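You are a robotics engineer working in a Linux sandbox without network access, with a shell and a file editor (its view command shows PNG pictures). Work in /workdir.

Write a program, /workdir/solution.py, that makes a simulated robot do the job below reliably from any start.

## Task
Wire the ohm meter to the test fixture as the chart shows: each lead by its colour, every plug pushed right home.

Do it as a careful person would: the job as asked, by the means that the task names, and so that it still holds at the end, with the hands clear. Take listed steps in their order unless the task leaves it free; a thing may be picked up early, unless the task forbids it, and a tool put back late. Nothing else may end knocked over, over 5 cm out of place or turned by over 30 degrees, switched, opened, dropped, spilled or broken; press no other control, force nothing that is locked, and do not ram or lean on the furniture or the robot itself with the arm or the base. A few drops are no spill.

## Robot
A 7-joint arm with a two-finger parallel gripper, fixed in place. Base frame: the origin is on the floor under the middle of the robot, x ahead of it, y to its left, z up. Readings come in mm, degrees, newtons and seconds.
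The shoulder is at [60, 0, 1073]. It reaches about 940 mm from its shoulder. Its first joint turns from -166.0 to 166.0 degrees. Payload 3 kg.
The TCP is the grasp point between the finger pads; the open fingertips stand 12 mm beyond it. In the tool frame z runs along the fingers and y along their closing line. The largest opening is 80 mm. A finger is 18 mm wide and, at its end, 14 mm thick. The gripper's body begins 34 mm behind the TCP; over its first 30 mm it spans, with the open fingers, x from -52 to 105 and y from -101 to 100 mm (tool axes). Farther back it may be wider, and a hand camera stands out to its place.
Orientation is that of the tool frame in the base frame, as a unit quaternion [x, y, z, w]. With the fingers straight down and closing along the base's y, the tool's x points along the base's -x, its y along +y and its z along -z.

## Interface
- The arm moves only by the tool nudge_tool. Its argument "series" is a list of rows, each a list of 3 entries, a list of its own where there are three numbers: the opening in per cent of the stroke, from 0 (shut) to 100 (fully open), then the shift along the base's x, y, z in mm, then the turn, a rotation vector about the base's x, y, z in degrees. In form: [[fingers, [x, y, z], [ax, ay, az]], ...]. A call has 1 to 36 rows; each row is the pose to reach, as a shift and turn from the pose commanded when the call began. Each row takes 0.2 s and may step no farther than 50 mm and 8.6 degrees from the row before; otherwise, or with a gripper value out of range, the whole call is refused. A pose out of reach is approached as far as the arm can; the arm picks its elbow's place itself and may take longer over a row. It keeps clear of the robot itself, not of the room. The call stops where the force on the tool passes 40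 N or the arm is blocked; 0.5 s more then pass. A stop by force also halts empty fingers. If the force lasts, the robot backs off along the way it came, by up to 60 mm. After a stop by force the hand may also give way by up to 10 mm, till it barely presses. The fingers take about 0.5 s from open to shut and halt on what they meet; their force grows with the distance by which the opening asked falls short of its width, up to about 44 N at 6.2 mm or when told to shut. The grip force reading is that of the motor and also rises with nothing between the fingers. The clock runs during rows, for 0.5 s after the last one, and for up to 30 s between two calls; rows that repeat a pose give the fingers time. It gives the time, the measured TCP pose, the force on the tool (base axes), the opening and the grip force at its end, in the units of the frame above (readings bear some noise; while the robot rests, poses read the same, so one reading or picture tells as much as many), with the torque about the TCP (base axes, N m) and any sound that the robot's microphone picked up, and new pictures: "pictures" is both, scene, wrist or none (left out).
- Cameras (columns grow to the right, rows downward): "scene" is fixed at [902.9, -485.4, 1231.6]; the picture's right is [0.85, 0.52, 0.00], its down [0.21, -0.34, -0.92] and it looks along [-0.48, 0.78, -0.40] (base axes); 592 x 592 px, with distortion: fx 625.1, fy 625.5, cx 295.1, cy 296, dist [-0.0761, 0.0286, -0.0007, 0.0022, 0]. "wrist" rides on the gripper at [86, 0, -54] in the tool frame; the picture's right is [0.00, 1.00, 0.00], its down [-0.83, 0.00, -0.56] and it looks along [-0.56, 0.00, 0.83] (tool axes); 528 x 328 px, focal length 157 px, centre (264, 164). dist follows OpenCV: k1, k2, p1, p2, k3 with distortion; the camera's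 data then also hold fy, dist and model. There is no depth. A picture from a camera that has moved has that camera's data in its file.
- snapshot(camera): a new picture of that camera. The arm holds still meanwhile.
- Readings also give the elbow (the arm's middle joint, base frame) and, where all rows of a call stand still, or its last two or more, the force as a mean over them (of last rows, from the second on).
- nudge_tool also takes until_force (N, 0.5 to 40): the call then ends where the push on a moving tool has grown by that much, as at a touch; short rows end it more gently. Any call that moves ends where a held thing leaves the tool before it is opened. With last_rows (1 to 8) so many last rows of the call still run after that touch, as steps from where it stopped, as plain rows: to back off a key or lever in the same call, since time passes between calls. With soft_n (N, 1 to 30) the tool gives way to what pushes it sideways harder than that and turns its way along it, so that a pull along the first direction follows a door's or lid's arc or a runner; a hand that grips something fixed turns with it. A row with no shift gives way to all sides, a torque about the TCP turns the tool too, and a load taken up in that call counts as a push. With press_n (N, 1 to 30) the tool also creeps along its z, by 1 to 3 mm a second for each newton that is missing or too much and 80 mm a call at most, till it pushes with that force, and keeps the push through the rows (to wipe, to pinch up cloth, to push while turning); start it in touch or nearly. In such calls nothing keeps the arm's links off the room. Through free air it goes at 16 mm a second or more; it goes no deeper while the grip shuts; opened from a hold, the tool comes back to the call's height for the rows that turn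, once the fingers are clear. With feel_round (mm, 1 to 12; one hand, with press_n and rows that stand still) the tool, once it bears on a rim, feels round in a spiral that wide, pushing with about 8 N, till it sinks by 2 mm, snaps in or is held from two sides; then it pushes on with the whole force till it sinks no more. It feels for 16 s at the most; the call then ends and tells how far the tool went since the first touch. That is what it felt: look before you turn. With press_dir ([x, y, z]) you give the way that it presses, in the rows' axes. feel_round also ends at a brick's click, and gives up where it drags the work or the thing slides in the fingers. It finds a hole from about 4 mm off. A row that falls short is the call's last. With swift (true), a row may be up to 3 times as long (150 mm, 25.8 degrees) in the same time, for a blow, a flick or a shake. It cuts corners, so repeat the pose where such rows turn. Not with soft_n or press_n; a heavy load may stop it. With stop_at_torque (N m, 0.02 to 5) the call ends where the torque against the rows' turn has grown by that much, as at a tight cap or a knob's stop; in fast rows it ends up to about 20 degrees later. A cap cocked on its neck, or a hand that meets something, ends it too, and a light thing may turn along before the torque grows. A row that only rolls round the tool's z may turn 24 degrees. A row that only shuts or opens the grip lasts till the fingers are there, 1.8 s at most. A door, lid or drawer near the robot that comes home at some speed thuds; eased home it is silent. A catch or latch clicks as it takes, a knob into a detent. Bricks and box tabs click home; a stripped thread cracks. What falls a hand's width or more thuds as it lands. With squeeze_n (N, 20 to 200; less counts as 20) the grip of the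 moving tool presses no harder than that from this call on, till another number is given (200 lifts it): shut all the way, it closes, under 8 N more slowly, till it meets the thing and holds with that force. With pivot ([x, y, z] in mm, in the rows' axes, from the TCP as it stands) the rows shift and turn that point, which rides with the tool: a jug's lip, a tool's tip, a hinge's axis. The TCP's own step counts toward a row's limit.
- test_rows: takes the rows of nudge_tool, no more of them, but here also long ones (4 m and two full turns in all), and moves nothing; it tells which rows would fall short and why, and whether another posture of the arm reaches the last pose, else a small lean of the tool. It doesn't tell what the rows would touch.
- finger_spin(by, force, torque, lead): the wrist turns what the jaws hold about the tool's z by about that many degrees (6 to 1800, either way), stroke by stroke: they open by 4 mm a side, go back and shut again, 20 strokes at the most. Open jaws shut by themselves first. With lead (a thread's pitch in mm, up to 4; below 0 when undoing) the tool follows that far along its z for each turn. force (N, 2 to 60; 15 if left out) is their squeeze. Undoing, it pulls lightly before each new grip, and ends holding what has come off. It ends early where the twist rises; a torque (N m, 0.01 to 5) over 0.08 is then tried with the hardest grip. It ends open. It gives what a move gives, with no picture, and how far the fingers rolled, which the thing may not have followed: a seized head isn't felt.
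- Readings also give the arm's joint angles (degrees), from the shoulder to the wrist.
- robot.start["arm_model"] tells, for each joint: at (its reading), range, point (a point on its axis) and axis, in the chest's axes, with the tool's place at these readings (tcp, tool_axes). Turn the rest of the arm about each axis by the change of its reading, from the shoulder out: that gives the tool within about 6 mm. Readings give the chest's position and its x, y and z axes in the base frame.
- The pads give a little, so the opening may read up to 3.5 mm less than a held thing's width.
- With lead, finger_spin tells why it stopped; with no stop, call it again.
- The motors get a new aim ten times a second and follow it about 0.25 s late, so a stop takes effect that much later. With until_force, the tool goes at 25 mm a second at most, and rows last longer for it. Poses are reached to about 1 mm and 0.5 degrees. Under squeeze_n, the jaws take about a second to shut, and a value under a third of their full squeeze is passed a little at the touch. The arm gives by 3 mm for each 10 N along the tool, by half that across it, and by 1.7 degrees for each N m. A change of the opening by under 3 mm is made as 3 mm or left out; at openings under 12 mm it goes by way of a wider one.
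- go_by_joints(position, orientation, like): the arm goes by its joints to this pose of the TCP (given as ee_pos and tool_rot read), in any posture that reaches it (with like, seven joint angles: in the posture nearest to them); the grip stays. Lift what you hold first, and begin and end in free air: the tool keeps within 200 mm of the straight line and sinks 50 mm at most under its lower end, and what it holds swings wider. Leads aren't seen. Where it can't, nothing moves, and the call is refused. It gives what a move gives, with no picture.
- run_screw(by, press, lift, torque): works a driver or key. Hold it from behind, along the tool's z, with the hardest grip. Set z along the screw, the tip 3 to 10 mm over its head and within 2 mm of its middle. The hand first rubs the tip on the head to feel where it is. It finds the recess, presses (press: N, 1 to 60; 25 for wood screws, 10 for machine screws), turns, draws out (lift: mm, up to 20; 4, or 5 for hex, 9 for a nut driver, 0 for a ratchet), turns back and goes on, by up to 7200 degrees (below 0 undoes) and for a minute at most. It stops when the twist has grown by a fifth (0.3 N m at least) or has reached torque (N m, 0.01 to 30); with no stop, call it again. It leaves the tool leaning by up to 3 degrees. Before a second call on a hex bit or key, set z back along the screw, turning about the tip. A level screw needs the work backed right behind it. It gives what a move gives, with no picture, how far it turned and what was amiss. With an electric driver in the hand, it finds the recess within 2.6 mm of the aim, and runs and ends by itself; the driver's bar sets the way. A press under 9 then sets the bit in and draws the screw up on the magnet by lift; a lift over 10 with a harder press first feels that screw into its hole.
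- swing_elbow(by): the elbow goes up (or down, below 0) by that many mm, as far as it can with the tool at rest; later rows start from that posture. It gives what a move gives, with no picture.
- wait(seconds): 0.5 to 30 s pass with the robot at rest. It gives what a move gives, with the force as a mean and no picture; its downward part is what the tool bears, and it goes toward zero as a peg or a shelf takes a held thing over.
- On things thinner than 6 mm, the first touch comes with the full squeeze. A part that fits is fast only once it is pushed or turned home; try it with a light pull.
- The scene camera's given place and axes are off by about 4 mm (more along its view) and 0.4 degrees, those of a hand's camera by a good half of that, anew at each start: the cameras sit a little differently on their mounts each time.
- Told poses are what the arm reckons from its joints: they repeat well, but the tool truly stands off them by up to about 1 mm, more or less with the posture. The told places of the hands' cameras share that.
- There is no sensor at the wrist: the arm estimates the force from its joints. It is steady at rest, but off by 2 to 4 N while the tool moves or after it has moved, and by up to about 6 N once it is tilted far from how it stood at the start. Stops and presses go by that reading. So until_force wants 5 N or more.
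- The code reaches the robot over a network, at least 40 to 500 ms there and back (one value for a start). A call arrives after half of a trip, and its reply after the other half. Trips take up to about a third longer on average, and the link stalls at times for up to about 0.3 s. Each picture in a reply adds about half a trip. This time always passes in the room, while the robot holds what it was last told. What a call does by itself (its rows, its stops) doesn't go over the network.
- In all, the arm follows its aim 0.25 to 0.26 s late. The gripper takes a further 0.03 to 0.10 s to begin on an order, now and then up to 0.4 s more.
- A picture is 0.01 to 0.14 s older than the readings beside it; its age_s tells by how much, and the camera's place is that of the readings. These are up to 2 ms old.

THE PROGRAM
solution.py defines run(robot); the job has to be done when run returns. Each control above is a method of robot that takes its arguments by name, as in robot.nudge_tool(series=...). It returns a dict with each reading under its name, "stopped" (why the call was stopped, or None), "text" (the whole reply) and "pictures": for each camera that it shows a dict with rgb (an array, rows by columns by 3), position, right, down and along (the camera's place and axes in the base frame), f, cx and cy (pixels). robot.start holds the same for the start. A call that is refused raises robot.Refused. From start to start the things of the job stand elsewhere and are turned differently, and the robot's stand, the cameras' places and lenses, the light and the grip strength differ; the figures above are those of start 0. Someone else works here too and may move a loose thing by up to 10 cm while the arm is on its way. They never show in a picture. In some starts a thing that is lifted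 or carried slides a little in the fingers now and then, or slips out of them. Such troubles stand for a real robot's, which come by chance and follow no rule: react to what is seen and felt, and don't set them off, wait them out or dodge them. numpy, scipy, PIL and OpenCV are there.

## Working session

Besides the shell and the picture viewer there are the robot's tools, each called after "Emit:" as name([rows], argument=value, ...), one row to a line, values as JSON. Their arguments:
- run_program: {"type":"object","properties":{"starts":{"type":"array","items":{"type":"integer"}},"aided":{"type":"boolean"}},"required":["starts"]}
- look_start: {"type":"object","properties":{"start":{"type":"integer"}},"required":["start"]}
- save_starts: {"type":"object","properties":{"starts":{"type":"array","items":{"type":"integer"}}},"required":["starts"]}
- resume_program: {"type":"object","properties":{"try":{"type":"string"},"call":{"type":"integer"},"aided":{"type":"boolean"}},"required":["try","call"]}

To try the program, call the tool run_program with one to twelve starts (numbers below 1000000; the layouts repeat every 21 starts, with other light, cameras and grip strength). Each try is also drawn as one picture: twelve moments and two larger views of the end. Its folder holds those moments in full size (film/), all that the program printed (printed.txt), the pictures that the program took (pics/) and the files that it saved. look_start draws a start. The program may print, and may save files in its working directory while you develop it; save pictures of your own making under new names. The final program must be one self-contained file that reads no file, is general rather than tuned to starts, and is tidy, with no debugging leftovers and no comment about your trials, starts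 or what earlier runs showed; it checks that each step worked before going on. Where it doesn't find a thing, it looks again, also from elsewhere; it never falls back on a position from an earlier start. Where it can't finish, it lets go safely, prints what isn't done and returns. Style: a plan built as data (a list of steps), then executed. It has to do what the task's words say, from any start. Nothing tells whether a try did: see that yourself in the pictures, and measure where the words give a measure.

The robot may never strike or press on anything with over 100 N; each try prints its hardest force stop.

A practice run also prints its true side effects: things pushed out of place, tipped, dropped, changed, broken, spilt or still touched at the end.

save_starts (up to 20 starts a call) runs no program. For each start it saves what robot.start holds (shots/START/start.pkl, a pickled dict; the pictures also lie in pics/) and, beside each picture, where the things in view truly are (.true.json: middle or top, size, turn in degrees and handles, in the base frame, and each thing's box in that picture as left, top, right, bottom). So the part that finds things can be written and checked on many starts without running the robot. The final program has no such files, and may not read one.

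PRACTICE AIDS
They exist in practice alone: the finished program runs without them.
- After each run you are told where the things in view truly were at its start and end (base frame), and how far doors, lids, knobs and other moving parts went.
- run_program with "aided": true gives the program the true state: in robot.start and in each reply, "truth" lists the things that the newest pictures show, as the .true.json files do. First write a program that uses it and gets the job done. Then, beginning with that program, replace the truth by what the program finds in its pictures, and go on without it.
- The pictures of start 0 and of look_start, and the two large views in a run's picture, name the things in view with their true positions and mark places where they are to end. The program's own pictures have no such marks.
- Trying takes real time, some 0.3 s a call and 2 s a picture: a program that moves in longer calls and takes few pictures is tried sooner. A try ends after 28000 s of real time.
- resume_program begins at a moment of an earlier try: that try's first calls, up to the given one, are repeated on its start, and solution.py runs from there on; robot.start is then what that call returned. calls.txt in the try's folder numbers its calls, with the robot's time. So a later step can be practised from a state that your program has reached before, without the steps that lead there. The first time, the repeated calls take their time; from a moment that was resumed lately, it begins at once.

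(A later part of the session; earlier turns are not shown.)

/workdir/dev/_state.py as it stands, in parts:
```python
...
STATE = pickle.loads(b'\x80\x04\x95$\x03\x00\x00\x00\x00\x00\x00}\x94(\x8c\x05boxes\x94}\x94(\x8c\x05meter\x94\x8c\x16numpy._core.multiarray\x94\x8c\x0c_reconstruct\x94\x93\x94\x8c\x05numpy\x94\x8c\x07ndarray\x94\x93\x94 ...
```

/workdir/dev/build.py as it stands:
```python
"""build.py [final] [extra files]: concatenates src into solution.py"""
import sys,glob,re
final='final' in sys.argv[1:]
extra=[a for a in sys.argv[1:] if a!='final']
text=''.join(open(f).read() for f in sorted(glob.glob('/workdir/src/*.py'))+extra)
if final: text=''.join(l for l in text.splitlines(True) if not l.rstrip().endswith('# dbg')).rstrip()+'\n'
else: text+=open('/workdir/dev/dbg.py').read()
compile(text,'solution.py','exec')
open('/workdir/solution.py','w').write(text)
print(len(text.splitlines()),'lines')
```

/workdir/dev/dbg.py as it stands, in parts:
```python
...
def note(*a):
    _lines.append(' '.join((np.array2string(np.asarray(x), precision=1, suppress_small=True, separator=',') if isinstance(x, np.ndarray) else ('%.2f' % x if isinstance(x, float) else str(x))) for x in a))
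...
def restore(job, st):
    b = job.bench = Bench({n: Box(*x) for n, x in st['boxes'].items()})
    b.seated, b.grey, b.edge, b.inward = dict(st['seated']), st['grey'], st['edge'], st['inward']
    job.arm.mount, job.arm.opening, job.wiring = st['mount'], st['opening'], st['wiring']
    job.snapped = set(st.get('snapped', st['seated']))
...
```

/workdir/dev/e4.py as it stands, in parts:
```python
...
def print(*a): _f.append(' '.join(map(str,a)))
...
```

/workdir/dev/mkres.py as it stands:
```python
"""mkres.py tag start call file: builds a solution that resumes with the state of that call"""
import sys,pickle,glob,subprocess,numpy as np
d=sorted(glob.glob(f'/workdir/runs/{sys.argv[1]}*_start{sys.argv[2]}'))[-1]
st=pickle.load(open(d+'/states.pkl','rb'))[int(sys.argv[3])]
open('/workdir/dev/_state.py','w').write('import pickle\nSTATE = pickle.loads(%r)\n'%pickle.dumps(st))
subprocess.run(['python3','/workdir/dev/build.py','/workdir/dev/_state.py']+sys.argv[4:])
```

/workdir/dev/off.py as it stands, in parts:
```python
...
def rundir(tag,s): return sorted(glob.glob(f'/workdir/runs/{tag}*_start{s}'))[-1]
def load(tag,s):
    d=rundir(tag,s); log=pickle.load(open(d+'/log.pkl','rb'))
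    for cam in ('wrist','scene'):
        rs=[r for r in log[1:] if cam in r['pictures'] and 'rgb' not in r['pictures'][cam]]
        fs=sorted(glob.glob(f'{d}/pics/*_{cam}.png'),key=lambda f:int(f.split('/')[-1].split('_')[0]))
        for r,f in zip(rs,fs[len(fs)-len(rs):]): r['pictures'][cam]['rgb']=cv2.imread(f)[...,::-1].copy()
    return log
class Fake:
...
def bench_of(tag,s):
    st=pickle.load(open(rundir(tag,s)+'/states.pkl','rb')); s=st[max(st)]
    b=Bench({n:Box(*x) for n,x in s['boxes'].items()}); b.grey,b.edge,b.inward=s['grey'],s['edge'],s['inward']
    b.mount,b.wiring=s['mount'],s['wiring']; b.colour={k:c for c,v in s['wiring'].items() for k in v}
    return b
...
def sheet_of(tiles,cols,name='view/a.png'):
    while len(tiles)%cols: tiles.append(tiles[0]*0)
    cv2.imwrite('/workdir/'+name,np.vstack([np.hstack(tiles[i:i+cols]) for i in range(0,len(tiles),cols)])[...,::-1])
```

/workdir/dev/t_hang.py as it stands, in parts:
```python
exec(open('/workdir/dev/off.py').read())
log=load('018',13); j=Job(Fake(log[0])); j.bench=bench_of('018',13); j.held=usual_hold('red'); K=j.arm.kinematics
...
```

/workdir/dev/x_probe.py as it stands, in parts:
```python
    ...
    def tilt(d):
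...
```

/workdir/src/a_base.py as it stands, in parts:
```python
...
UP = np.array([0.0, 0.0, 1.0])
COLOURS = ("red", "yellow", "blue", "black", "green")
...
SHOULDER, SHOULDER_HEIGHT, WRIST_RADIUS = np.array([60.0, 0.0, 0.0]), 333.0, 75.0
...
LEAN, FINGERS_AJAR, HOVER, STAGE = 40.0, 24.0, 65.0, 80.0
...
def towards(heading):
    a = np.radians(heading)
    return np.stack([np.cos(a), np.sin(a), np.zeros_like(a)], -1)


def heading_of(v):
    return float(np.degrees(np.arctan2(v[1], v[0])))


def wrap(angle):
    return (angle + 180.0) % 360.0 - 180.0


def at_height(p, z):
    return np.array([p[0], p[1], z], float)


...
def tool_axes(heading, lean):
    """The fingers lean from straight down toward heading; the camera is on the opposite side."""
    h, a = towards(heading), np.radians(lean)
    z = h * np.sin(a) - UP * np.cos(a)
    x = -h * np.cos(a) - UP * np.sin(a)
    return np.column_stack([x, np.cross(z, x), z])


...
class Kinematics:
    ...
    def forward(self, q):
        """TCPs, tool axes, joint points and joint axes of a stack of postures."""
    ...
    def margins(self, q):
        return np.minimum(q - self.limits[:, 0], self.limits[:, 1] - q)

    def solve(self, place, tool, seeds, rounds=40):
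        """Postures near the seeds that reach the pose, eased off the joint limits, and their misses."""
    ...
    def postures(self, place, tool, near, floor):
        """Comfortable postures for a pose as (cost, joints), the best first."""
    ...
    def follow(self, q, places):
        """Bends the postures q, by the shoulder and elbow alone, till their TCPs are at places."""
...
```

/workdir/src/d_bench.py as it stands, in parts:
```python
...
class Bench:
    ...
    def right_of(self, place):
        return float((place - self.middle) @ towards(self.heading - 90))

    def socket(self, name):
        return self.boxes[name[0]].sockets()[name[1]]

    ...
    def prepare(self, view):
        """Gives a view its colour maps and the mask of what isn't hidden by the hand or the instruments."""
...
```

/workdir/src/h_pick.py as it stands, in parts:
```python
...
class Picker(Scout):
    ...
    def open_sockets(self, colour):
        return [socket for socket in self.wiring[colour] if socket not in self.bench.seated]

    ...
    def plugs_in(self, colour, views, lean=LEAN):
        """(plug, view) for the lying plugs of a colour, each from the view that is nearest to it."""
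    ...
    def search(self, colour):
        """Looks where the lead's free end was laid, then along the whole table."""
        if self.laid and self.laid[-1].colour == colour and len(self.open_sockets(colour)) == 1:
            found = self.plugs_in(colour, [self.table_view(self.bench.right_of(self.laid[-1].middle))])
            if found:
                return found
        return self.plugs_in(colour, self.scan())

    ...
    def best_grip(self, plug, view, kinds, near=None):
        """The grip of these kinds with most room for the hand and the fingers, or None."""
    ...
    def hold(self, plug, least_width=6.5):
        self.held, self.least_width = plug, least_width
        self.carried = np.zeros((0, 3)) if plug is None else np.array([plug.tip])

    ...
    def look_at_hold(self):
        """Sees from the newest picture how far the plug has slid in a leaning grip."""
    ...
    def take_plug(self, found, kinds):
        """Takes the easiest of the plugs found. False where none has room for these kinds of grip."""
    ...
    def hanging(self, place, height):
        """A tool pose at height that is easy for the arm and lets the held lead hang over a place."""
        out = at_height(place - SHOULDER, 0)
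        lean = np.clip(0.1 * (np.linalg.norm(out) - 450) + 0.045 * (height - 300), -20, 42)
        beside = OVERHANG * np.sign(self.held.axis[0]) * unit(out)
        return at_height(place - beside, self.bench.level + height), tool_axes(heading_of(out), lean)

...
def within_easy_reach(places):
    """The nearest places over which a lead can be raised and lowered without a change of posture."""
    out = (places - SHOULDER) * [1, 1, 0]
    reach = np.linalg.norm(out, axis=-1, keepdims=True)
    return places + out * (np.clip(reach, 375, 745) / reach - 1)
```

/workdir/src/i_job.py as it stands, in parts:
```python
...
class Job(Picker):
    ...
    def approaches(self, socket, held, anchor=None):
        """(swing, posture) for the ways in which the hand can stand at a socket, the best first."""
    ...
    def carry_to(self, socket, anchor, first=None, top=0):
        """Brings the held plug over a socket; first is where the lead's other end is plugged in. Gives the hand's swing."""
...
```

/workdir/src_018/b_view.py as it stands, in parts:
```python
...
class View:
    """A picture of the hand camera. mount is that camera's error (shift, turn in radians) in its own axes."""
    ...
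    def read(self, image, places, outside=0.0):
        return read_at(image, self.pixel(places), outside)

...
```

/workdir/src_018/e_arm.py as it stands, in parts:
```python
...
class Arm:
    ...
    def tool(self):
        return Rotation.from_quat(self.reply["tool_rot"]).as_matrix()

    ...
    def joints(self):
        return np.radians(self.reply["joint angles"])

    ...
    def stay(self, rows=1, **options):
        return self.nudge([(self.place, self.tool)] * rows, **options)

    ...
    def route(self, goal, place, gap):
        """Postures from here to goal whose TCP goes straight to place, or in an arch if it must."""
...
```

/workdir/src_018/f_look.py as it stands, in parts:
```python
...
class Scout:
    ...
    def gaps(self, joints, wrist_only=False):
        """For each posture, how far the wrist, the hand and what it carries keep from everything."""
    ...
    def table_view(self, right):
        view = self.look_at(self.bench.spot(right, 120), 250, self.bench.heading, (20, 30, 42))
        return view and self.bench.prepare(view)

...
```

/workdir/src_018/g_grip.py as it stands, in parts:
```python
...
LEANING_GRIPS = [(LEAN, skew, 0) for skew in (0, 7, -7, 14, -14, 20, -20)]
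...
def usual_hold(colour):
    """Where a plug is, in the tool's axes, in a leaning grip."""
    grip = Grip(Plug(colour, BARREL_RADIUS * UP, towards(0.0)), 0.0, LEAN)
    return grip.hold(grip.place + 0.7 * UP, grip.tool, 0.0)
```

```bash
cd /workdir && python3 - <<'EOF'
import glob,re
for d in sorted(glob.glob('/workdir/runs/021_start*'),key=lambda d:int(d.split('start')[1])):
    L=open(d+'/dbg.txt').read().split('\n'); out=[]; cur=None
    for l in L:
        m=re.match(r'slide (\S+) T\(ax(\S+) tilt(\S+)\)',l)
        if m: t=m[3]; cur=[]
        e=re.match(r'enter (-?\d+) (\S+) (\S+) \[(.*)\]',l)
        if e: cur.append([float(x) for x in e[4].split(',')])
        if l.startswith('enter high'): out.append('HI')
        p=re.match(r'push (\S+) (\S+) (\S+)',l)
        if p: out.append('%s/%d%s%s'%(t,len(cur),'(%s)'%' '.join('%.1f'%c[2] for c in cur[:-1])+'%.1f,%.1f'%tuple(cur[-1][:2]) if len(cur)>2 else '','' if p[3]=='SNAP' else '!%.0f'%float(p[1])))
    print(d.split('start')[1]+':',' '.join(out))
EOF
cat > dev/t_landed.py <<'EOF'
import glob,re,sys
for d in sorted(glob.glob(f'/workdir/runs/{sys.argv[1]}_start*'),key=lambda d:int(d.split('start')[1])):
    B=open(d+'/dbg.txt').read().split('\n== ')[1:]; out=[]
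    for a,b in zip(B,B[1:]):
        m=re.search(r"landing u(\S+) d(\S+) e\S+ h(\S+) f\S+ \('(\w)\w+', (\d)",a); f=re.search(r"found \[\('u(\S+) d(\S+) e\S+ h(\S+)'.*\] \[(.?)",b)
        if m and f and 'SNAP' in a and a.split()[0]==b.split()[0]:
            out.append('%s,%s,%s%s%s>%+d,%+d,%+d%s'%(m[1],m[2],m[3],m[4],m[5],int(f[1])-int(m[1]),int(f[2])-int(m[2]),(int(f[3])-int(m[3])+180)%360-180,'' if f[4]=='(' else 'X'))
    print(d.split('start')[1]+':',' '.join(out))
EOF
python3 dev/t_landed.py 021
```

```text
1: 1/1 -0/1 -0/1 -0/1 1/1 1/1 -0/1 2/1 1/1 1/1
2: 1/3(-0.2 0.6)-0.1,-0.6 1/1!-0 -0/1!-0 -0/1!2 -0/1 -0/1 1/1 -0/1 -0/1 1/1 1/1 1/1!7 1/1
3: 7/2 -0/1!-3 1/1!-1 0/1!-1 1/1 -0/1!-1 1/1!-1 1/1!-1 6/3(-0.9 -0.9)0.4,0.2!-5 6/1!-3 3/1 6/2 1/1!-0 1/1 3/3(-0.1 -0.7)0.1,-0.4 5/3(-0.7 -1.2)0.3,-0.1
4: 1/1 3/1 1/1 -0/1 3/3(-0.1 -0.7)0.3,-0.8 1/1 -0/1 -0/1 4/3(0.0 -0.7)-0.2,-1.1 2/3(-0.9 -1.8)0.2,-2.1 1/1
5: 1/1 1/1 1/1 -0/1 1/3(0.7 -1.2)-0.2,-0.7 -0/1 1/1 1/1 1/1 -0/1
6: HI 1/1!0 -0/1 4/1!-2 1/5(-0.4 -3.4 -1.9 -5.7)1.7,0.3!-6 74/1!-7 1/1 1/1!2 2/1!2 0/1!0 4/1!-4 4/1!-1 3/1 1/1!-3 10/4(-2.6 -3.0 -4.5)-0.3,0.4!-1 8/1!-4 -0/1
7: 3/2 4/2 2/2 4/2 6/2 1/1 -0/1 2/1 1/1 9/2
13: 1/1 -0/1 1/1 1/1 1/1 1/1 -0/1!1 1/1 1/1 -0/1 -0/1
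14: 1/1 -0/1 2/3(-0.9 -0.9)-0.3,-1.1 -0/1!-2 1/1!2 0/1!0 2/1 3/1 2/1 4/3(-0.7 -1.3)0.1,-0.1 3/1!-4 1/1!0 0/1 -0/1
15: 3/2 1/1 11/2!5 3/1!6 3/1 5/1 1/1 1/5(0.6 -0.3 0.3 0.7)0.9,2.7!7 2/5(0.7 -0.4 -0.4 0.3)1.0,2.3 -0/1 3/1 7/2 -0/1
17: 2/2 2/3(-0.9 -0.2)-0.1,-0.8!2 -0/1!3 -0/1!4 -0/1 4/2 1/1 3/1 -0/1 3/1 3/2
18: 1/1 -0/1 4/3(0.0 -0.4)0.1,-0.3 5/3(1.2 1.1)-0.2,-0.4 1/1 8/2 1/1 1/1 1/1 -0/1
1: -380,194,90m2>+3,-5,+17 -340,190,90m3>+1,-13,+27 -160,153,90f2>+7,-32,+21 -240,153,90f0>-2,-44,-1 -220,153,90f1>-2,-8,+67
2: 440,226,-90f3>+0,-8,-19 -380,218,90m2>+79,-24,+105 320,216,-90f0>+3,-20,-33 -60,164,90f4>-15,-22,+38 60,171,-90m0>-29,-21,+32
3: 440,259,-90f3>-4,-20,-25 -420,232,90m2>+72,-36,+91 160,157,-105m2>-99,+39,-173X 320,176,-90f0>+1,-21,-23 -80,154,90f4>-11,-29,+32
4: 440,267,-90f3>-6,-23,-33 320,192,-90f0>+1,-17,-30 -60,147,90f4>-10,-28,+33X 200,156,-90m3>-10,-4,-31 -180,147,90f1>-6,-16,+41 400,250,-90f2>-42,-50,+8
5: 440,240,-90f3>+2,-14,+7 -60,163,90f4>-16,-11,+50 -140,163,90f2>+20,-41,+37X 400,190,-90f2>-15,-9,-28 140,151,-90m1>-29,-13,+31
6: 440,228,-90f3>-17,-22,-9 -340,192,105m2>+86,-10,+72
7: -400,228,90m2>+0,-9,+13 320,190,-90f0>+14,-4,-22 -360,200,90m3>+0,-10,+23 -180,152,90f1>-2,-14,+37 -140,152,90f2>+8,-29,+28
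13: 440,223,-90f3>-11,-18,-16 260,186,-105f0>+3,-22,-21 -60,158,90f4>-6,-26,+37 -180,158,90f1>+5,-8,+46 400,204,-90f2>-33,-41,+19
14: 440,271,-90f3>-4,-22,-30 320,183,-90f0>+4,-20,-23 120,166,-90m1>-32,-15,-112 -60,149,90f4>-10,-23,+36 60,176,-90m0>-20,-27,-33
15: 320,192,-90f0>+7,-20,-31 440,241,-90f3>-3,-18,-18 -60,153,90f4>-22,-3,+29 60,171,-90m0>-25,-25,-39 220,156,-90m4>+29,-18,-39
17: -360,206,90m3>+1,-15,+35 -220,161,90f0>+7,-41,+2 -100,161,90f3>+37,-19,+31 60,153,-90m0>+9,-18,+9
18: 440,266,-90f3>-2,-20,-30 320,175,-90f0>-6,-26,-19 -80,151,90f4>-1,-12,+38 400,205,-90f2>+1,+1,-67 360,210,-90f1>+4,+3,-29
```

```bash
cd /workdir && cat > dev/x_wrap.py <<'EOF'
def resume(robot):
    job = Job(robot); arm = job.arm
    restore(job, STATE); bench = job.bench
    colour = next(c for c in COLOURS if len(job.open_sockets(c)) == 1)
    job.take_plug(job.plugs_in(colour, [job.table_view(440)]), LEANING_GRIPS); job.look_at_hold()
    free = job.open_sockets(colour); first = next(s for s in job.wiring[colour] if s not in free)
    def uf(p): return '(%d,%d,%d)' % ((p - bench.middle) @ towards(bench.heading - 90), -(p - bench.middle) @ towards(bench.heading), p[2] - 740)
    old = arm.receive; busy = []
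    def receive(reply):
        r = old(reply)
        if not busy:
            busy.append(1); arm.stay(pictures="both"); busy.clear()
            ax = arm.tool @ job.held.axis
            note(uf(arm.place), 'facing %.0f' % wrap(heading_of(np.cross(arm.tool[:, 1], UP)) - bench.heading), 'ytilt %.2f' % arm.tool[2, 1], 'pin', ax @ bench.boxes['meter'].axes, np.degrees(arm.joints).round())
        return r
    arm.receive = receive
    job.carry_to(free[0], bench.socket(first), first, 400)
EOF
python3 dev/mkres.py 021 2 87 dev/x_wrap.py
```

```text
1799 lines
```

Emit:
resume_program(try="021_start2", call=87, aided=true)

```text
start 2: the program ran to its end; ended at 241 s after 34 calls; force stops 0; side effects: ts blue lead a is still touched; picture: runs/022_start2/film.png
truly, at the start (base frame, mm): red lead middle [208.0, 635.0, 742.0]; red plug middle [324.0, 542.0, 746.0], turned -125.0 degrees; red plug middle [296.0, 514.0, 746.0], turned -131.0 degrees; yellow lead middle [405.0, 282.0, 742.0]; yellow plug middle [288.0, 375.0, 746.0], turned -148.0 degrees; yellow plug middle [317.0, 403.0, 746.0], turned -145.0 degrees; blue lead middle [701.0, 250.0, 742.0]; blue plug middle [602.0, 137.0, 746.0], turned 139.0 degrees; blue plug middle [576.0, 167.0, 746.0], turned 152.0 degrees; black lead middle [109.0, 537.0, 741.0]; black plug middle [251.0, 489.0, 746.0], turned 63.0 degrees; black plug middle [233.0, 453.0, 746.0], turned 63.0 degrees; green lead middle [535.0, 387.0, 742.0]; green plug middle [392.0, 432.0, 746.0], turned -139.0 degrees; green plug middle [409.0, 468.0, 746.0], turned 77.0 degrees; ohm meter middle [368.0, 686.0, 767.0], turned -45.0 degrees
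truly, at the end (base frame, mm): red lead middle [208.0, 635.0, 742.0]; red plug middle [324.0, 542.0, 746.0], turned -125.0 degrees; red plug middle [296.0, 514.0, 746.0], turned -131.0 degrees; yellow lead middle [405.0, 282.0, 742.0]; yellow plug middle [288.0, 375.0, 746.0], turned -148.0 degrees; yellow plug middle [317.0, 403.0, 746.0], turned -145.0 degrees; blue lead middle [439.0, 566.0, 865.0]; blue plug middle [340.0, 659.0, 905.0], turned -136.0 degrees; blue plug middle [565.0, 470.0, 806.0], turned 59.0 degrees; black lead middle [109.0, 537.0, 741.0]; black plug middle [251.0, 489.0, 746.0], turned 63.0 degrees; black plug middle [233.0, 453.0, 746.0], turned 63.0 degrees; green lead middle [535.0, 387.0, 742.0]; green plug middle [392.0, 432.0, 746.0], turned -139.0 degrees; green plug middle [409.0, 468.0, 746.0], turned 104.0 degrees; ohm meter middle [368.0, 686.0, 767.0], turned -45.0 degrees
```

```bash
cd /workdir; cat runs/022_start2/dbg.txt | cut -c1-200; cat > dev/zoomhand.py <<'EOF'
"""zoomhand.py tag start from to: wrist crops round the held plug"""
exec(open('/workdir/dev/off.py').read())
log=load(sys.argv[1],sys.argv[2]); T=[]
for n in range(int(sys.argv[3]),min(len(log),int(sys.argv[4])+1)):
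    im=log[n]['pictures']['wrist']['rgb'][20:320,134:394].copy(); cv2.putText(im,str(n),(2,14),0,0.5,(255,0,255)); T.append(im)
sheet_of(T,6)
EOF
python3 dev/zoomhand.py 022 2 3 30
```

```text
#1
found [('u440 d218 e185 h-108', 0.03)] [((40.0, 0, 0), 2)] #2
close u440 d218 e184 h-109 0.03 moved 0.81
take (40.0, 0, 0) clutter 1.16 high 0.25
width 11.10 #3
slide 0.30 T(ax0 tilt-1)
carry ('meter', 2) 6 wound 0.00 #4
(363,84,105) facing 68 ytilt -0.38 pin [ 0.9,-0.4,-0. ] [-15., 48., 54.,112.,-94., 72.,-15.] #5
(291,79,130) facing 58 ytilt -0.66 pin [ 0.9,-0.3,-0.2] [ -16.,  41.,  58., 122.,-104.,  64.,  13.] #6
(221,73,156) facing 31 ytilt -0.76 pin [ 0.8,-0.2,-0.5] [ -18.,  38.,  63., 128.,-115.,  58.,  42.] #7
(149,67,180) facing 6 ytilt -0.63 pin [ 0.6,-0.1,-0.8] [ -20.,  39.,  69., 131.,-127.,  53.,  71.] #8
(78,61,205) facing -1 ytilt -0.29 pin [ 0.3, 0.2,-0.9] [ -20.,  42.,  74., 132.,-139.,  48.,  99.] #9
(92,40,456) facing -8 ytilt -0.15 pin [ 0.2, 0.5,-0.8] [ -45.,  37., 105., 128.,-138.,  45., 103.]
lay True #10
(121,-81,446) facing -15 ytilt -0.06 pin [ 0.2, 0.5,-0.9] [ -16.,  43.,  80., 104.,-138.,  47., 100.]
lay True #11
(5,-71,315) facing -5 ytilt -0.01 pin [ 0. , 0.3,-0.9] [  -3.,  53.,  74., 105.,-138.,  47., 101.]
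lay True #12
(-125,-49,215) facing 3 ytilt 0.03 pin [-0. , 0.2,-1. ] [  12.,  63.,  68., 100.,-139.,  47., 101.]
lay True #13
(-125,19,175) facing 6 ytilt 0.00 pin [-0., 0.,-1.] [   6.,  64.,  71., 112.,-128.,  50.,  92.]
end: calls 34 time 240.50 cpu 1.15
```

View /workdir/view/a.png

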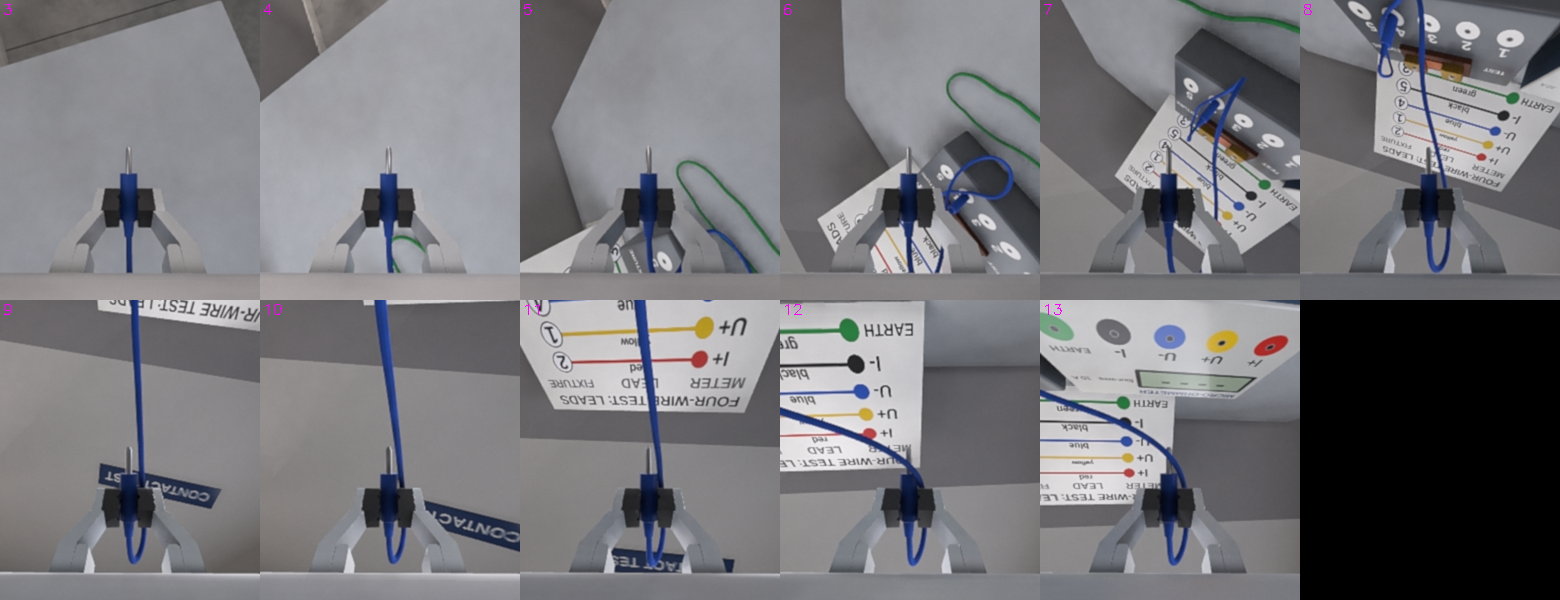

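```bash
cd /workdir && cat > dev/t_arch.py <<'EOF'
exec(open('/workdir/dev/off.py').read())
for s in (2,6,15,17):
    log=load('021',s); j=Job(Fake(log[0])); b=j.bench=bench_of('021',s); j.held=usual_hold('red'); K=j.arm.kinematics
    if s==2: print(np.degrees(K.limits).round().tolist())
    print(s,'robot at',round(b.right_of(SHOULDER)),round(-(SHOULDER-b.middle)@towards(b.heading)))
    for sock,first in ((('meter',2),('fixture',3)),(('fixture',3),('meter',2)),(('meter',0),('fixture',1)),(('fixture',4),('meter',3))):
        A=j.approaches(sock,j.held)
        for swing,q0 in A[:2]:
            start,end=b.socket(first),b.socket(sock); q=q0[None]; out=[]
            for share,behind,h,lean in ((1,20,160,35),(0.55,25,260,25),(0.15,25,390,20),(0.25,-90,400,20),(0.3,-110,150,20)):
                p=start+share*(end-start)+behind*towards(b.heading)+h*UP
                q,m=K.solve(p,tool_axes(b.heading+swing,lean),q); out.append('%.0f/%.0f'%(m[0],np.degrees(K.margins(q).min())))
            print(' ',sock[0][0],sock[1],swing,np.degrees(q0).round().astype(int),' '.join(out),np.degrees(q[0]).round().astype(int))
EOF
python3 dev/t_arch.py
```

```text
[[-164.0, 164.0], [-99.0, 99.0], [-164.0, 164.0], [6.0, 174.0], [-164.0, 164.0], [-33.0, 179.0], [-209.0, 119.0]]
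2 robot at 142 673
  m 2 -6 [114  62 -49 112  -2 -15  61] 0/48 0/67 0/81 0/61 0/39 [ 66   9 -14 135  -8  17  20]
  m 2 0 [118  69 -48  92 128   1 -65] 0/43 0/50 0/63 0/31 0/32 [132  53 -83 129  77  47 -41]
  f 3 0 [ -17   69   58  105 -143   19   82] 0/55 0/61 0/62 0/64 0/46 [  7  20  55 128 -49  28  54]
  f 3 6 [ -17   71   56  102 -139   12   73] 0/53 0/63 0/64 0/62 0/45 [  7  20  55 129 -46  26  46]
  m 0 0 [115  63 -47 104  -3 -11  61] 0/51 0/68 0/82 0/62 0/40 [ 70  10 -11 134 -10  18  24]
  m 0 0 [115  66 -38  96  61  -9  -1] 0/42 0/46 0/55 0/27 0/24 [140  57 -84 127  77  49 -31]
  f 4 0 [ -18   70   56  101 -140   14   77] 0/55 0/63 0/66 0/56 0/44 [ -1  20  59 130 -49  27  50]
  f 4 6 [ -17   70   54   98 -134    7   68] 0/51 0/64 0/67 0/54 0/43 [ -1  19  58 131 -45  24  41]
6 robot at 96 763
  m 2 -6 [ 93  65 -34  91  30 -10  18] 0/49 0/61 0/55 0/77 0/55 [ 82  23 -35 119  23  23  -7]
  m 2 -6 [ 93  65 -39  93  -3 -11  50] 0/54 0/66 0/56 0/77 0/54 [ 50  19  -3 120  -5  21  12]
  f 3 0 [  -8   69   55   94 -135   31   91] 0/41 0/46 0/35 0/64 0/57 [  0  42  63 111 -64  42  52]
  f 3 0 [ 84  66 -47  88 134  14 -88] 0/52 0/52 0/36 0/47 0/56 [108  35 -53 113  43  31 -15]
  m 0 0 [ 95  67 -37  85  -5  -7  51] 0/51 0/62 0/48 0/81 0/56 [ 55  22  -1 116  -7  23  14]
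  m 0 0 [ 97  69 -35  83  33  -6  15] 0/44 0/56 0/47 0/70 0/58 [ 90  27 -37 115  26  25  -8]
  f 4 0 [ -11   69   54   93 -136   27   90] 0/43 0/48 0/43 0/67 0/60 [ -3  39  61 113 -60  39  47]
  f 4 0 [ 81  65 -47  90 135  17 -92] 0/51 0/53 0/44 0/47 0/58 [106  34 -54 115  45  30 -20]
15 robot at 191 636
  m 2 -6 [125  62 -53 116  -4 -12  70] 0/48 0/64 0/78 0/56 0/34 [ 82   5 -25 140 -14  17  31]
  m 2 -6 [123  63 -41 109  60 -11   7] 0/35 0/40 0/50 0/27 0/20 [144  61 -88 134  79  51 -29]
  f 3 0 [ -19   71   65  119 -146   43   94] 0/44 0/51 0/56 0/56 0/44 [ -7  37  79 130 -72  45  73]
  f 3 -6 [ -18   71   66  120 -145   50   98] 0/41 0/47 0/53 0/54 0/38 [ -8  44  83 129 -77  54  81]
  m 0 0 [125  64 -51 107  -6  -8  70] 0/52 0/68 0/83 0/60 0/39 [ 82   9 -17 135 -14  18  33]
  m 0 0 [128  69 -46 101  55  -5  14] 0/36 0/42 0/49 0/24 0/16 [148  57 -84 129  75  47 -24]
  f 4 0 [ -24   71   64  119 -147   39   92] 0/46 0/54 0/59 0/52 0/40 [-14  31  80 134 -67  38  68]
  f 4 -6 [ -23   71   65  120 -146   46   96] 0/43 0/50 0/56 0/53 0/42 [-15  39  83 132 -74  48  77]
17 robot at 46 662
  m 2 0 [  -1   71   64  114 -142   49   99] 0/40 0/45 0/49 0/51 0/41 [-42  49  84 133 -76  44  45]
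  m 2 0 [120  71 -58 104 141  16 -77] 0/50 0/54 0/66 0/34 0/39 [125  48 -85 133  78  46 -53]
  f 3 6 [ -28   72   58  106 -140   14   71] 0/51 0/64 0/68 0/49 0/38 [ -9  14  59 136 -36  19  29]
  f 3 0 [ -29   70   59  108 -144   20   80] 0/53 0/64 0/67 0/49 0/38 [ -9  15  60 136 -40  21  39]
  m 0 0 [119  69 -51  95 132   5 -68] 0/46 0/49 0/57 0/32 0/29 [135  61 -88 133  84  55 -45]
  m 0 6 [   9   70   63  108 -140   47   98] 0/40 0/47 0/51 0/52 0/41 [-33  43  83 133 -73  41  47]
  f 4 0 [ -30   71   58  105 -141   15   75] 0/52 0/64 0/69 0/47 0/37 [-14  14  61 137 -37  19  32]
  f 4 6 [ -29   71   56  102 -135    8   66] 0/51 0/64 0/69 0/47 0/36 [-15  14  61 138 -32  18  21]
```

```bash
cd /workdir && cat > dev/t_lift.py <<'EOF'
exec(open('/workdir/dev/off.py').read())
for s,n in ((7,24),(5,24),(15,None),(7,27+1),(13,None)):
    log=load('021',s); j=Job(Fake(log[0])); b=j.bench=bench_of('021',s); j.hold(usual_hold('red')); K=j.arm.kinematics; arm=j.arm; arm.opening=0
    txt=open(rundir('021',s)+'/dbg.txt').read()
    import re
    for m in re.finditer(r'width \S+ #(\d+)\nslide.*\nlanding.*\n(refused)?',txt):
        r=dict(log[int(m[1])]); arm.reply=r
        if np.linalg.norm((arm.place-SHOULDER)[:2])>520: continue
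        p=at_height(arm.place,b.level+270); q,miss=K.solve(p,arm.tool,[arm.joints]); q0=arm.joints
        r['ee_pos']=p; r['joint angles']=np.degrees(q[0])
        foot=within_easy_reach(p); easy=np.radians([heading_of(foot - SHOULDER), 20, 0, 110, 0, 40, 0]); P,T=j.hanging(foot,270)
        g,_=K.solve(P,T,[easy]); st=arm.route(g[0],P,j.gaps)
        print(s,m[1],m[2],'r',round(np.linalg.norm((p-SHOULDER)[:2])),'hover',np.degrees(q0).round().astype(int),'top',np.degrees(q[0]).round().astype(int),'goal',np.degrees(g[0]).round().astype(int),len(st))
    if s==5: pass
log=load('021',17); j=Job(Fake(log[0])); b=j.bench=bench_of('021',17); arm=j.arm; K=arm.kinematics; arm.reply=log[39]; arm.opening=24
views=[b.prepare(View(log[n],b.mount)) for n in (37,38,39)]; j.wiring=b.wiring
found=j.plugs_in('blue',views); g=j.best_grip(*found[0],LEANING_GRIPS); print(np.degrees(arm.joints).round(),np.degrees(g.posture).round(),arm.place,g.place)
goal,m=K.solve(g.place+HOVER*UP,g.tool,[g.posture]); print(np.degrees(goal).round(),m,j.gaps(goal),j.gaps(arm.joints[None]))
s=np.linspace(0,1,13); line=arm.place+np.outer(s,g.place+HOVER*UP-arm.place); Q=K.follow(arm.joints+np.outer(s,goal[0]-arm.joints),line); print(j.gaps(Q), np.linalg.norm(K.forward(Q)[0]-line,axis=1))
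print([(round(c),np.degrees(q).round()) for c,q in j.postures(g.place,g.tool)])
EOF
python3 dev/t_lift.py
```

```text
7 24 refused r 449 hover [ 92  36 -55 130  68  77  16] top [116 -10 -78 132  28  70  52] goal [ 49 -20   0 149   0  52   0] 3
7 29 None r 443 hover [ 81  32 -40 124  47  74  10] top [ 90   6 -51 123  29  87  29] goal [ 51 -20   0 149   0  53   0] 2
7 39 None r 441 hover [ 15  45  63 128 -68  86  -9] top [ -9  23  93 127 -48  92 -27] goal [ 65 -21   0 150   0  53   0] 3
7 59 None r 516 hover [ 74  21 -12 136 115  27  38] top [ 70  -8  -8 145  68  22  85] goal [ 62 -11   0 142   0  43   0] 3
5 14 None r 456 hover [ 34  29  -7 117 -12  71 -16] top [ 35  11  -8 113 -13  94 -20] goal [ 21 -19   0 148   0  51   0] 2
5 24 refused r 446 hover [-29  44  68 154  24  -1  74] top [-87  26 132 154  35  30  86] goal [ 53 -20   0 149   0  53   0] 5
5 32 None r 459 hover [ 37  41  47 115 -42  83   2] top [ 27  20  60 112 -28  99 -10] goal [ 74 -18   0 148   0  51   0] 2
5 62 None r 462 hover [ 64  27  16 123 -37  68 -19] top [ 61   7  21 120 -28  86 -32] goal [ 71 -18   0 148   0  51   0] 2
5 76 None r 507 hover [123  24 -36 137 136  25  43] top [ 96  -9  -6 148  74   5  98] goal [ 82 -12   0 143   0  45   0] 4
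15 14 None r 435 hover [ 41  17   6 141  59  46  32] top [ 40 -10   4 142  45  65  54] goal [ 58 -21   0 150   0  54   0] 2
7 24 refused r 449 hover [ 92  36 -55 130  68  77  16] top [116 -10 -78 132  28  70  52] goal [ 49 -20   0 149   0  52   0] 3
7 29 None r 443 hover [ 81  32 -40 124  47  74  10] top [ 90   6 -51 123  29  87  29] goal [ 51 -20   0 149   0  53   0] 2
7 39 None r 441 hover [ 15  45  63 128 -68  86  -9] top [ -9  23  93 127 -48  92 -27] goal [ 65 -21   0 150   0  53   0] 3
7 59 None r 516 hover [ 74  21 -12 136 115  27  38] top [ 70  -8  -8 145  68  22  85] goal [ 62 -11   0 142   0  43   0] 3
[ 77.  44. -62. 108.  34.  67. -46.] [ 39.  77. -30.  51.  -8.  72. -64.] [598.  206.8 901.3] [768.2 202.2 754.6]
[[ 38.  66. -23.  58. -16.  74. -63.]] [0.] [8.9] [111.6]
[111.5 101.4  92.8  93.7  80.3  66.3  52.6  40.3  29.3  19.5  10.9   6.5   8.9] [0. 0. 0. 0. 0. 0. 0. 0. 0. 0. 0. 0. 0.]
[(11, array([ 39.,  77., -30.,  51.,  -8.,  72., -64.])), (15, array([ 24.,  73.,   1.,  50., -39.,  77., -54.])), (23, array([ 10.,  78.,  34.,  47., -71.,  88., -48.]))]
```

```bash
cd /workdir && wc -l src/*.py dev/dbg.py && cat src/a_base.py && cat src/e_arm.py
```

```text
  172 src/a_base.py
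  240 src/b_view.py
  164 src/c_leads.py
  175 src/d_bench.py
   51 src/d_chart.py
  110 src/e_arm.py
  131 src/f_look.py
   55 src/g_grip.py
  262 src/h_pick.py
  354 src/i_job.py
   66 dev/dbg.py
 1780 total
"""Wire the ohm meter to the test fixture as the chart shows.

Plugs lie flat and the sockets face up, so a plug is gripped with the fingers leaning 45 degrees
toward its pin and set in with the fingers leaning 45 degrees the other way.
Lengths are in mm, angles in degrees unless a name says otherwise.
"""
import itertools

import cv2
import numpy as np
from scipy import ndimage, optimize
from scipy.spatial.transform import Rotation

UP = np.array([0.0, 0.0, 1.0])
COLOURS = ("red", "yellow", "blue", "black", "green")

# The instruments: a row of five sockets near the front of each box's top.
PITCH, DISC_RADIUS = 40.0, 11.5
BOX_HALF_LENGTH, BOX_FRONT, BOX_BACK, BOX_HEIGHT = 110.0, 32.0, 108.0, 55.0

# A plug, along its axis from the middle of the barrel toward the pin.
BARREL_RADIUS, BARREL_HALF, PIN_LENGTH, RELIEF_LENGTH, CORD_RADIUS = 6.0, 15.0, 18.0, 10.0, 2.0

# The hand, in tool axes.
CAMERA_AT, CAMERA_TILT = np.array([86.0, 0.0, -54.0]), 34.1
FINGER_END, FINGER_HALF_WIDTH, FINGER_THICKNESS, STROKE = 12.0, 9.0, 14.0, 80.0
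GIVE = 0.25  # mm for each newton on the tool
SHOULDER, SHOULDER_HEIGHT, WRIST_RADIUS = np.array([60.0, 0.0, 0.0]), 333.0, 75.0

# The grip's lean, the opening of idle fingers, the height to look at a plug from and to come over a socket at.
LEAN, FINGERS_AJAR, HOVER, STAGE = 40.0, 24.0, 65.0, 80.0

# A lead that hangs from the hand: how far down and how far beside the hand its free end is, the height at which
# it hangs free, and how much table it is laid along.
LEAD_LENGTH, OVERHANG, HANG, LANE = 490.0, 45.0, 650.0, 280.0

PATIENCE = 2400.0  # seconds after which nothing new is begun


class Trouble(Exception):
    """A step did not work out."""


class Upset(Trouble):
    """The instruments or the plugs in them may no longer be as they were seen."""


class Buried(Trouble):
    """A lead does not lie so that one of its plugs can be taken."""


# ---------------------------------------------------------------- geometry

def unit(v):
    v = np.asarray(v, float)
    return v / np.linalg.norm(v)


def towards(heading):
    a = np.radians(heading)
    return np.stack([np.cos(a), np.sin(a), np.zeros_like(a)], -1)


def heading_of(v):
    return float(np.degrees(np.arctan2(v[1], v[0])))


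def wrap(angle):
    return (angle + 180.0) % 360.0 - 180.0


def at_height(p, z):
    return np.array([p[0], p[1], z], float)


def turn(axis, angle):
    return Rotation.from_rotvec(np.radians(angle) * np.asarray(axis, float)).as_matrix()


def tool_axes(heading, lean):
    """The fingers lean from straight down toward heading; the camera is on the opposite side."""
    h, a = towards(heading), np.radians(lean)
    z = h * np.sin(a) - UP * np.cos(a)
    x = -h * np.cos(a) - UP * np.sin(a)
    return np.column_stack([x, np.cross(z, x), z])


def camera_pose(place, heading, pitch):
    """The tool pose that puts the hand camera at place, tipped from straight down toward heading."""
    axes = tool_axes(heading, pitch - CAMERA_TILT)
    return np.asarray(place, float) - axes @ CAMERA_AT, axes


def corners(xs, ys, zs):
    return np.array(list(itertools.product(xs, ys, zs)), float)


class Kinematics:
    """The arm's joints, from the model that the robot tells. Joint angles are in radians here."""

    def __init__(self, start):
        model, chest = start["arm_model"], np.array(start["chest position"], float)
        self.zero, self.limits = np.radians(model["at"]), np.radians(model["range"])
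        self.points = np.array(model["point"], float) + chest
        self.axes = np.array([unit(a) for a in model["axis"]])
        self.tcp = np.array(model["tcp"], float) + chest
        self.tool = Rotation.from_matrix(np.array(model["tool_axes"]).T).as_matrix()
        self.skew = np.array([np.cross(np.eye(3), a) for a in self.axes])
        self.skew2 = self.skew @ self.skew

    def forward(self, q):
        """TCPs, tool axes, joint points and joint axes of a stack of postures."""
        rot, shift = np.tile(np.eye(3), (len(q), 1, 1)), np.zeros((len(q), 3))
        points, axes = np.empty((len(q), 7, 3)), np.empty((len(q), 7, 3))
        sin, vers = np.sin(q - self.zero), 1 - np.cos(q - self.zero)
        for j in range(7):
            points[:, j], axes[:, j] = rot @ self.points[j] + shift, rot @ self.axes[j]
            rot = rot @ (np.eye(3) + sin[:, j, None, None] * self.skew[j] + vers[:, j, None, None] * self.skew2[j])
            shift = points[:, j] - rot @ self.points[j]
        return rot @ self.tcp + shift, rot @ self.tool, points, axes

    def margins(self, q):
        return np.minimum(q - self.limits[:, 0], self.limits[:, 1] - q)

    def solve(self, place, tool, seeds, rounds=40):
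        """Postures near the seeds that reach the pose, eased off the joint limits, and their misses."""
        q = np.array(seeds, float)
        for i in range(rounds + 1):
            tcp, rot, points, axes = self.forward(q)
            error = np.hstack([(place - tcp) / 300, Rotation.from_matrix(tool @ rot.transpose(0, 2, 1)).as_rotvec()])
            if i == rounds:
                return q, 300 * np.linalg.norm(error, axis=1)
            jac_t = np.concatenate([np.cross(axes, tcp[:, None] - points) / 300, axes], 2)
            jac = jac_t.transpose(0, 2, 1)
            inverse = jac_t @ np.linalg.inv(jac @ jac_t + 1e-3 * np.eye(6))
            step = (inverse @ error[..., None])[..., 0]
            if i < rounds - 5:
                ease = np.sign(self.limits.mean(1) - q) * np.clip(0.65 - self.margins(q), 0, None) * 0.4
                step += ease - (inverse @ (jac @ ease[..., None]))[..., 0]
            step *= np.minimum(1, 0.4 / np.maximum(abs(step).max(1, keepdims=True), 1e-9))
            q = np.clip(q + step, self.limits[:, 0], self.limits[:, 1])

    def postures(self, place, tool, near, floor):
        """Comfortable postures for a pose as (cost, joints), the best first."""
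        azimuth = heading_of(place - SHOULDER)
        seeds = [near] + [np.radians([azimuth - 0.8 * swing, 45, swing, 115, roll, 40, spin])
                          for swing, roll in ((0, 0), (0, 70), (0, -70), (55, -130), (-55, 130), (45, 0), (-45, 0))
                          for spin in (-170, -50, 70)]
        q, miss = self.solve(place, tool, seeds)
        points = self.forward(q)[2]
        margin = np.degrees(self.margins(q).min(1))
        good = ((miss < 1) & (margin > 7) & (abs(q[:, 2]) < 1.7)
                & (points[:, 3, 2] > floor + 280) & (points[:, 4, 2] > floor + 130))
        cost = 0.12 * np.degrees(np.linalg.norm(q - near, axis=1)) + 2.0 * np.clip(22 - margin, 0, None)
        found = []
        for i in np.argsort(cost):
            if good[i] and all(abs(q[i] - other).max() > 0.5 for _, other in found):
                found.append((cost[i], q[i]))
        return found

    def follow(self, q, places):
        """Bends the postures q, by the shoulder and elbow alone, till their TCPs are at places."""
        q = q.copy()
        for _ in range(12):
            tcp, _, points, axes = self.forward(q)
            jac_t = np.cross(axes, tcp[:, None] - points)[:, :4] / 300
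            gain = jac_t @ np.linalg.inv(jac_t.transpose(0, 2, 1) @ jac_t + 3e-3 * np.eye(3))
            q[:, :4] += np.clip((gain @ ((places - tcp) / 300)[..., None])[..., 0], -0.2, 0.2)
            q = np.clip(q, self.limits[:, 0] + 0.05, self.limits[:, 1] - 0.05)
        return q


# ---------------------------------------------------------------- the arm

class Arm:
    """Moves in absolute poses, and keeps the newest readings."""

    def __init__(self, robot):
        self.robot, self.reply = robot, robot.start
        self.kinematics = Kinematics(robot.start)
        self.opening, self.mount, self.heard = STROKE, np.zeros(6), ""

    @property
    def place(self):
        return np.array(self.reply["ee_pos"], float)

    @property
    def tool(self):
        return Rotation.from_quat(self.reply["tool_rot"]).as_matrix()

    @property
    def joints(self):
        return np.radians(self.reply["joint angles"])

    @property
    def force(self):
        return np.array(self.reply["contact_force"], float)

    @property
    def width(self):
        return self.reply["width"]

    def receive(self, reply):
        self.reply = reply
        self.heard += reply.get("heard") or ""
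        return reply["stopped"]

    def count(self, sound):
        """How often a sound was heard since this was last asked."""
        times, self.heard = self.heard.count(sound), self.heard.replace(sound, "")
        return times

    def nudge(self, poses, **options):
        place, tool, grip = self.place, self.tool, 100.0 * self.opening / STROKE
        rows = [[grip, (p - place).tolist(), Rotation.from_matrix(r @ tool.T).as_rotvec(degrees=True).tolist()]
                for p, r in poses]
        return self.receive(self.robot.nudge_tool(series=rows, **options))

    def stay(self, rows=1, **options):
        return self.nudge([(self.place, self.tool)] * rows, **options)

    def set_fingers(self, opening):
        if opening != self.opening:
            self.opening = opening
            self.stay(2)

    def line(self, place, tool=None, step=25.0, **options):
        """Goes straight to a pose, step mm a row. Gives why it was stopped, or None."""
        start, first = self.place, self.tool
        twist = Rotation.from_matrix((first if tool is None else tool) @ first.T).as_rotvec()
        count = int(max(np.linalg.norm(place - start) / step, np.degrees(np.linalg.norm(twist)) / 6)) + 1
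        poses = [(start + (place - start) * s, Rotation.from_rotvec(twist * s).as_matrix() @ first)
                 for s in np.arange(1, count + 1) / count]
        for i in range(0, count, 34):
            stopped = self.nudge(poses[i:i + 34], **options)
            if stopped:
                return stopped
        return None

    def relax(self):
        """Takes back the aim by as much as the arm has given way."""
        self.nudge([(self.place + GIVE * self.force * s, self.tool) for s in (0.5, 1.0)])

    def route(self, goal, place, gap):
        """Postures from here to goal whose TCP goes straight to place, or in an arch if it must."""
        start, shift = self.joints, place - self.place
        legs = int(max(np.degrees(abs(goal - start).max()) / 32, np.linalg.norm(shift) / 110)) + 1
        for arch in (0, 40, 90, 160):
            s = np.linspace(0, 1, 4 * max(legs, 3 if arch else 1) + 1)
            line = self.place + np.outer(s, shift) + np.outer(arch * abs(np.sin(np.pi * s)) ** 0.7, UP)
            stops = self.kinematics.follow((start + np.outer(s, goal - start))[::4], line[::4])
            stops[0], stops[-1] = start, goal
            gaps = gap(np.column_stack([np.interp(s, s[::4], joint) for joint in stops.T]))
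            if gaps.min() >= min(20, gaps[0] - 2, gaps[-1] - 2):
                return stops[1:]
        return None

    def travel(self, place, tool, goals, gap):
        """Goes by the joints to the first of the postures goals that has a free route. False if none has."""
        for goal in goals:
            stops = self.route(goal, place, gap)
            if stops is None:
                note("no route")  # dbg
                continue
            places, tools = self.kinematics.forward(stops)[:2]
            places[-1], tools[-1] = place, tool
            try:
                for p, r, q in zip(places, tools, stops):
                    if self.receive(self.robot.go_by_joints(position=p.tolist(), like=np.degrees(q).tolist(),
                                                            orientation=Rotation.from_matrix(r).as_quat().tolist())):
                        raise Upset("the arm was stopped on its way: " + self.reply["stopped"])
            except self.robot.Refused as why:
                note("refused", why)  # dbg
                continue
            return True
        return False

    def look(self):
        self.stay(pictures="wrist")
        return View(self.reply, self.mount)
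```

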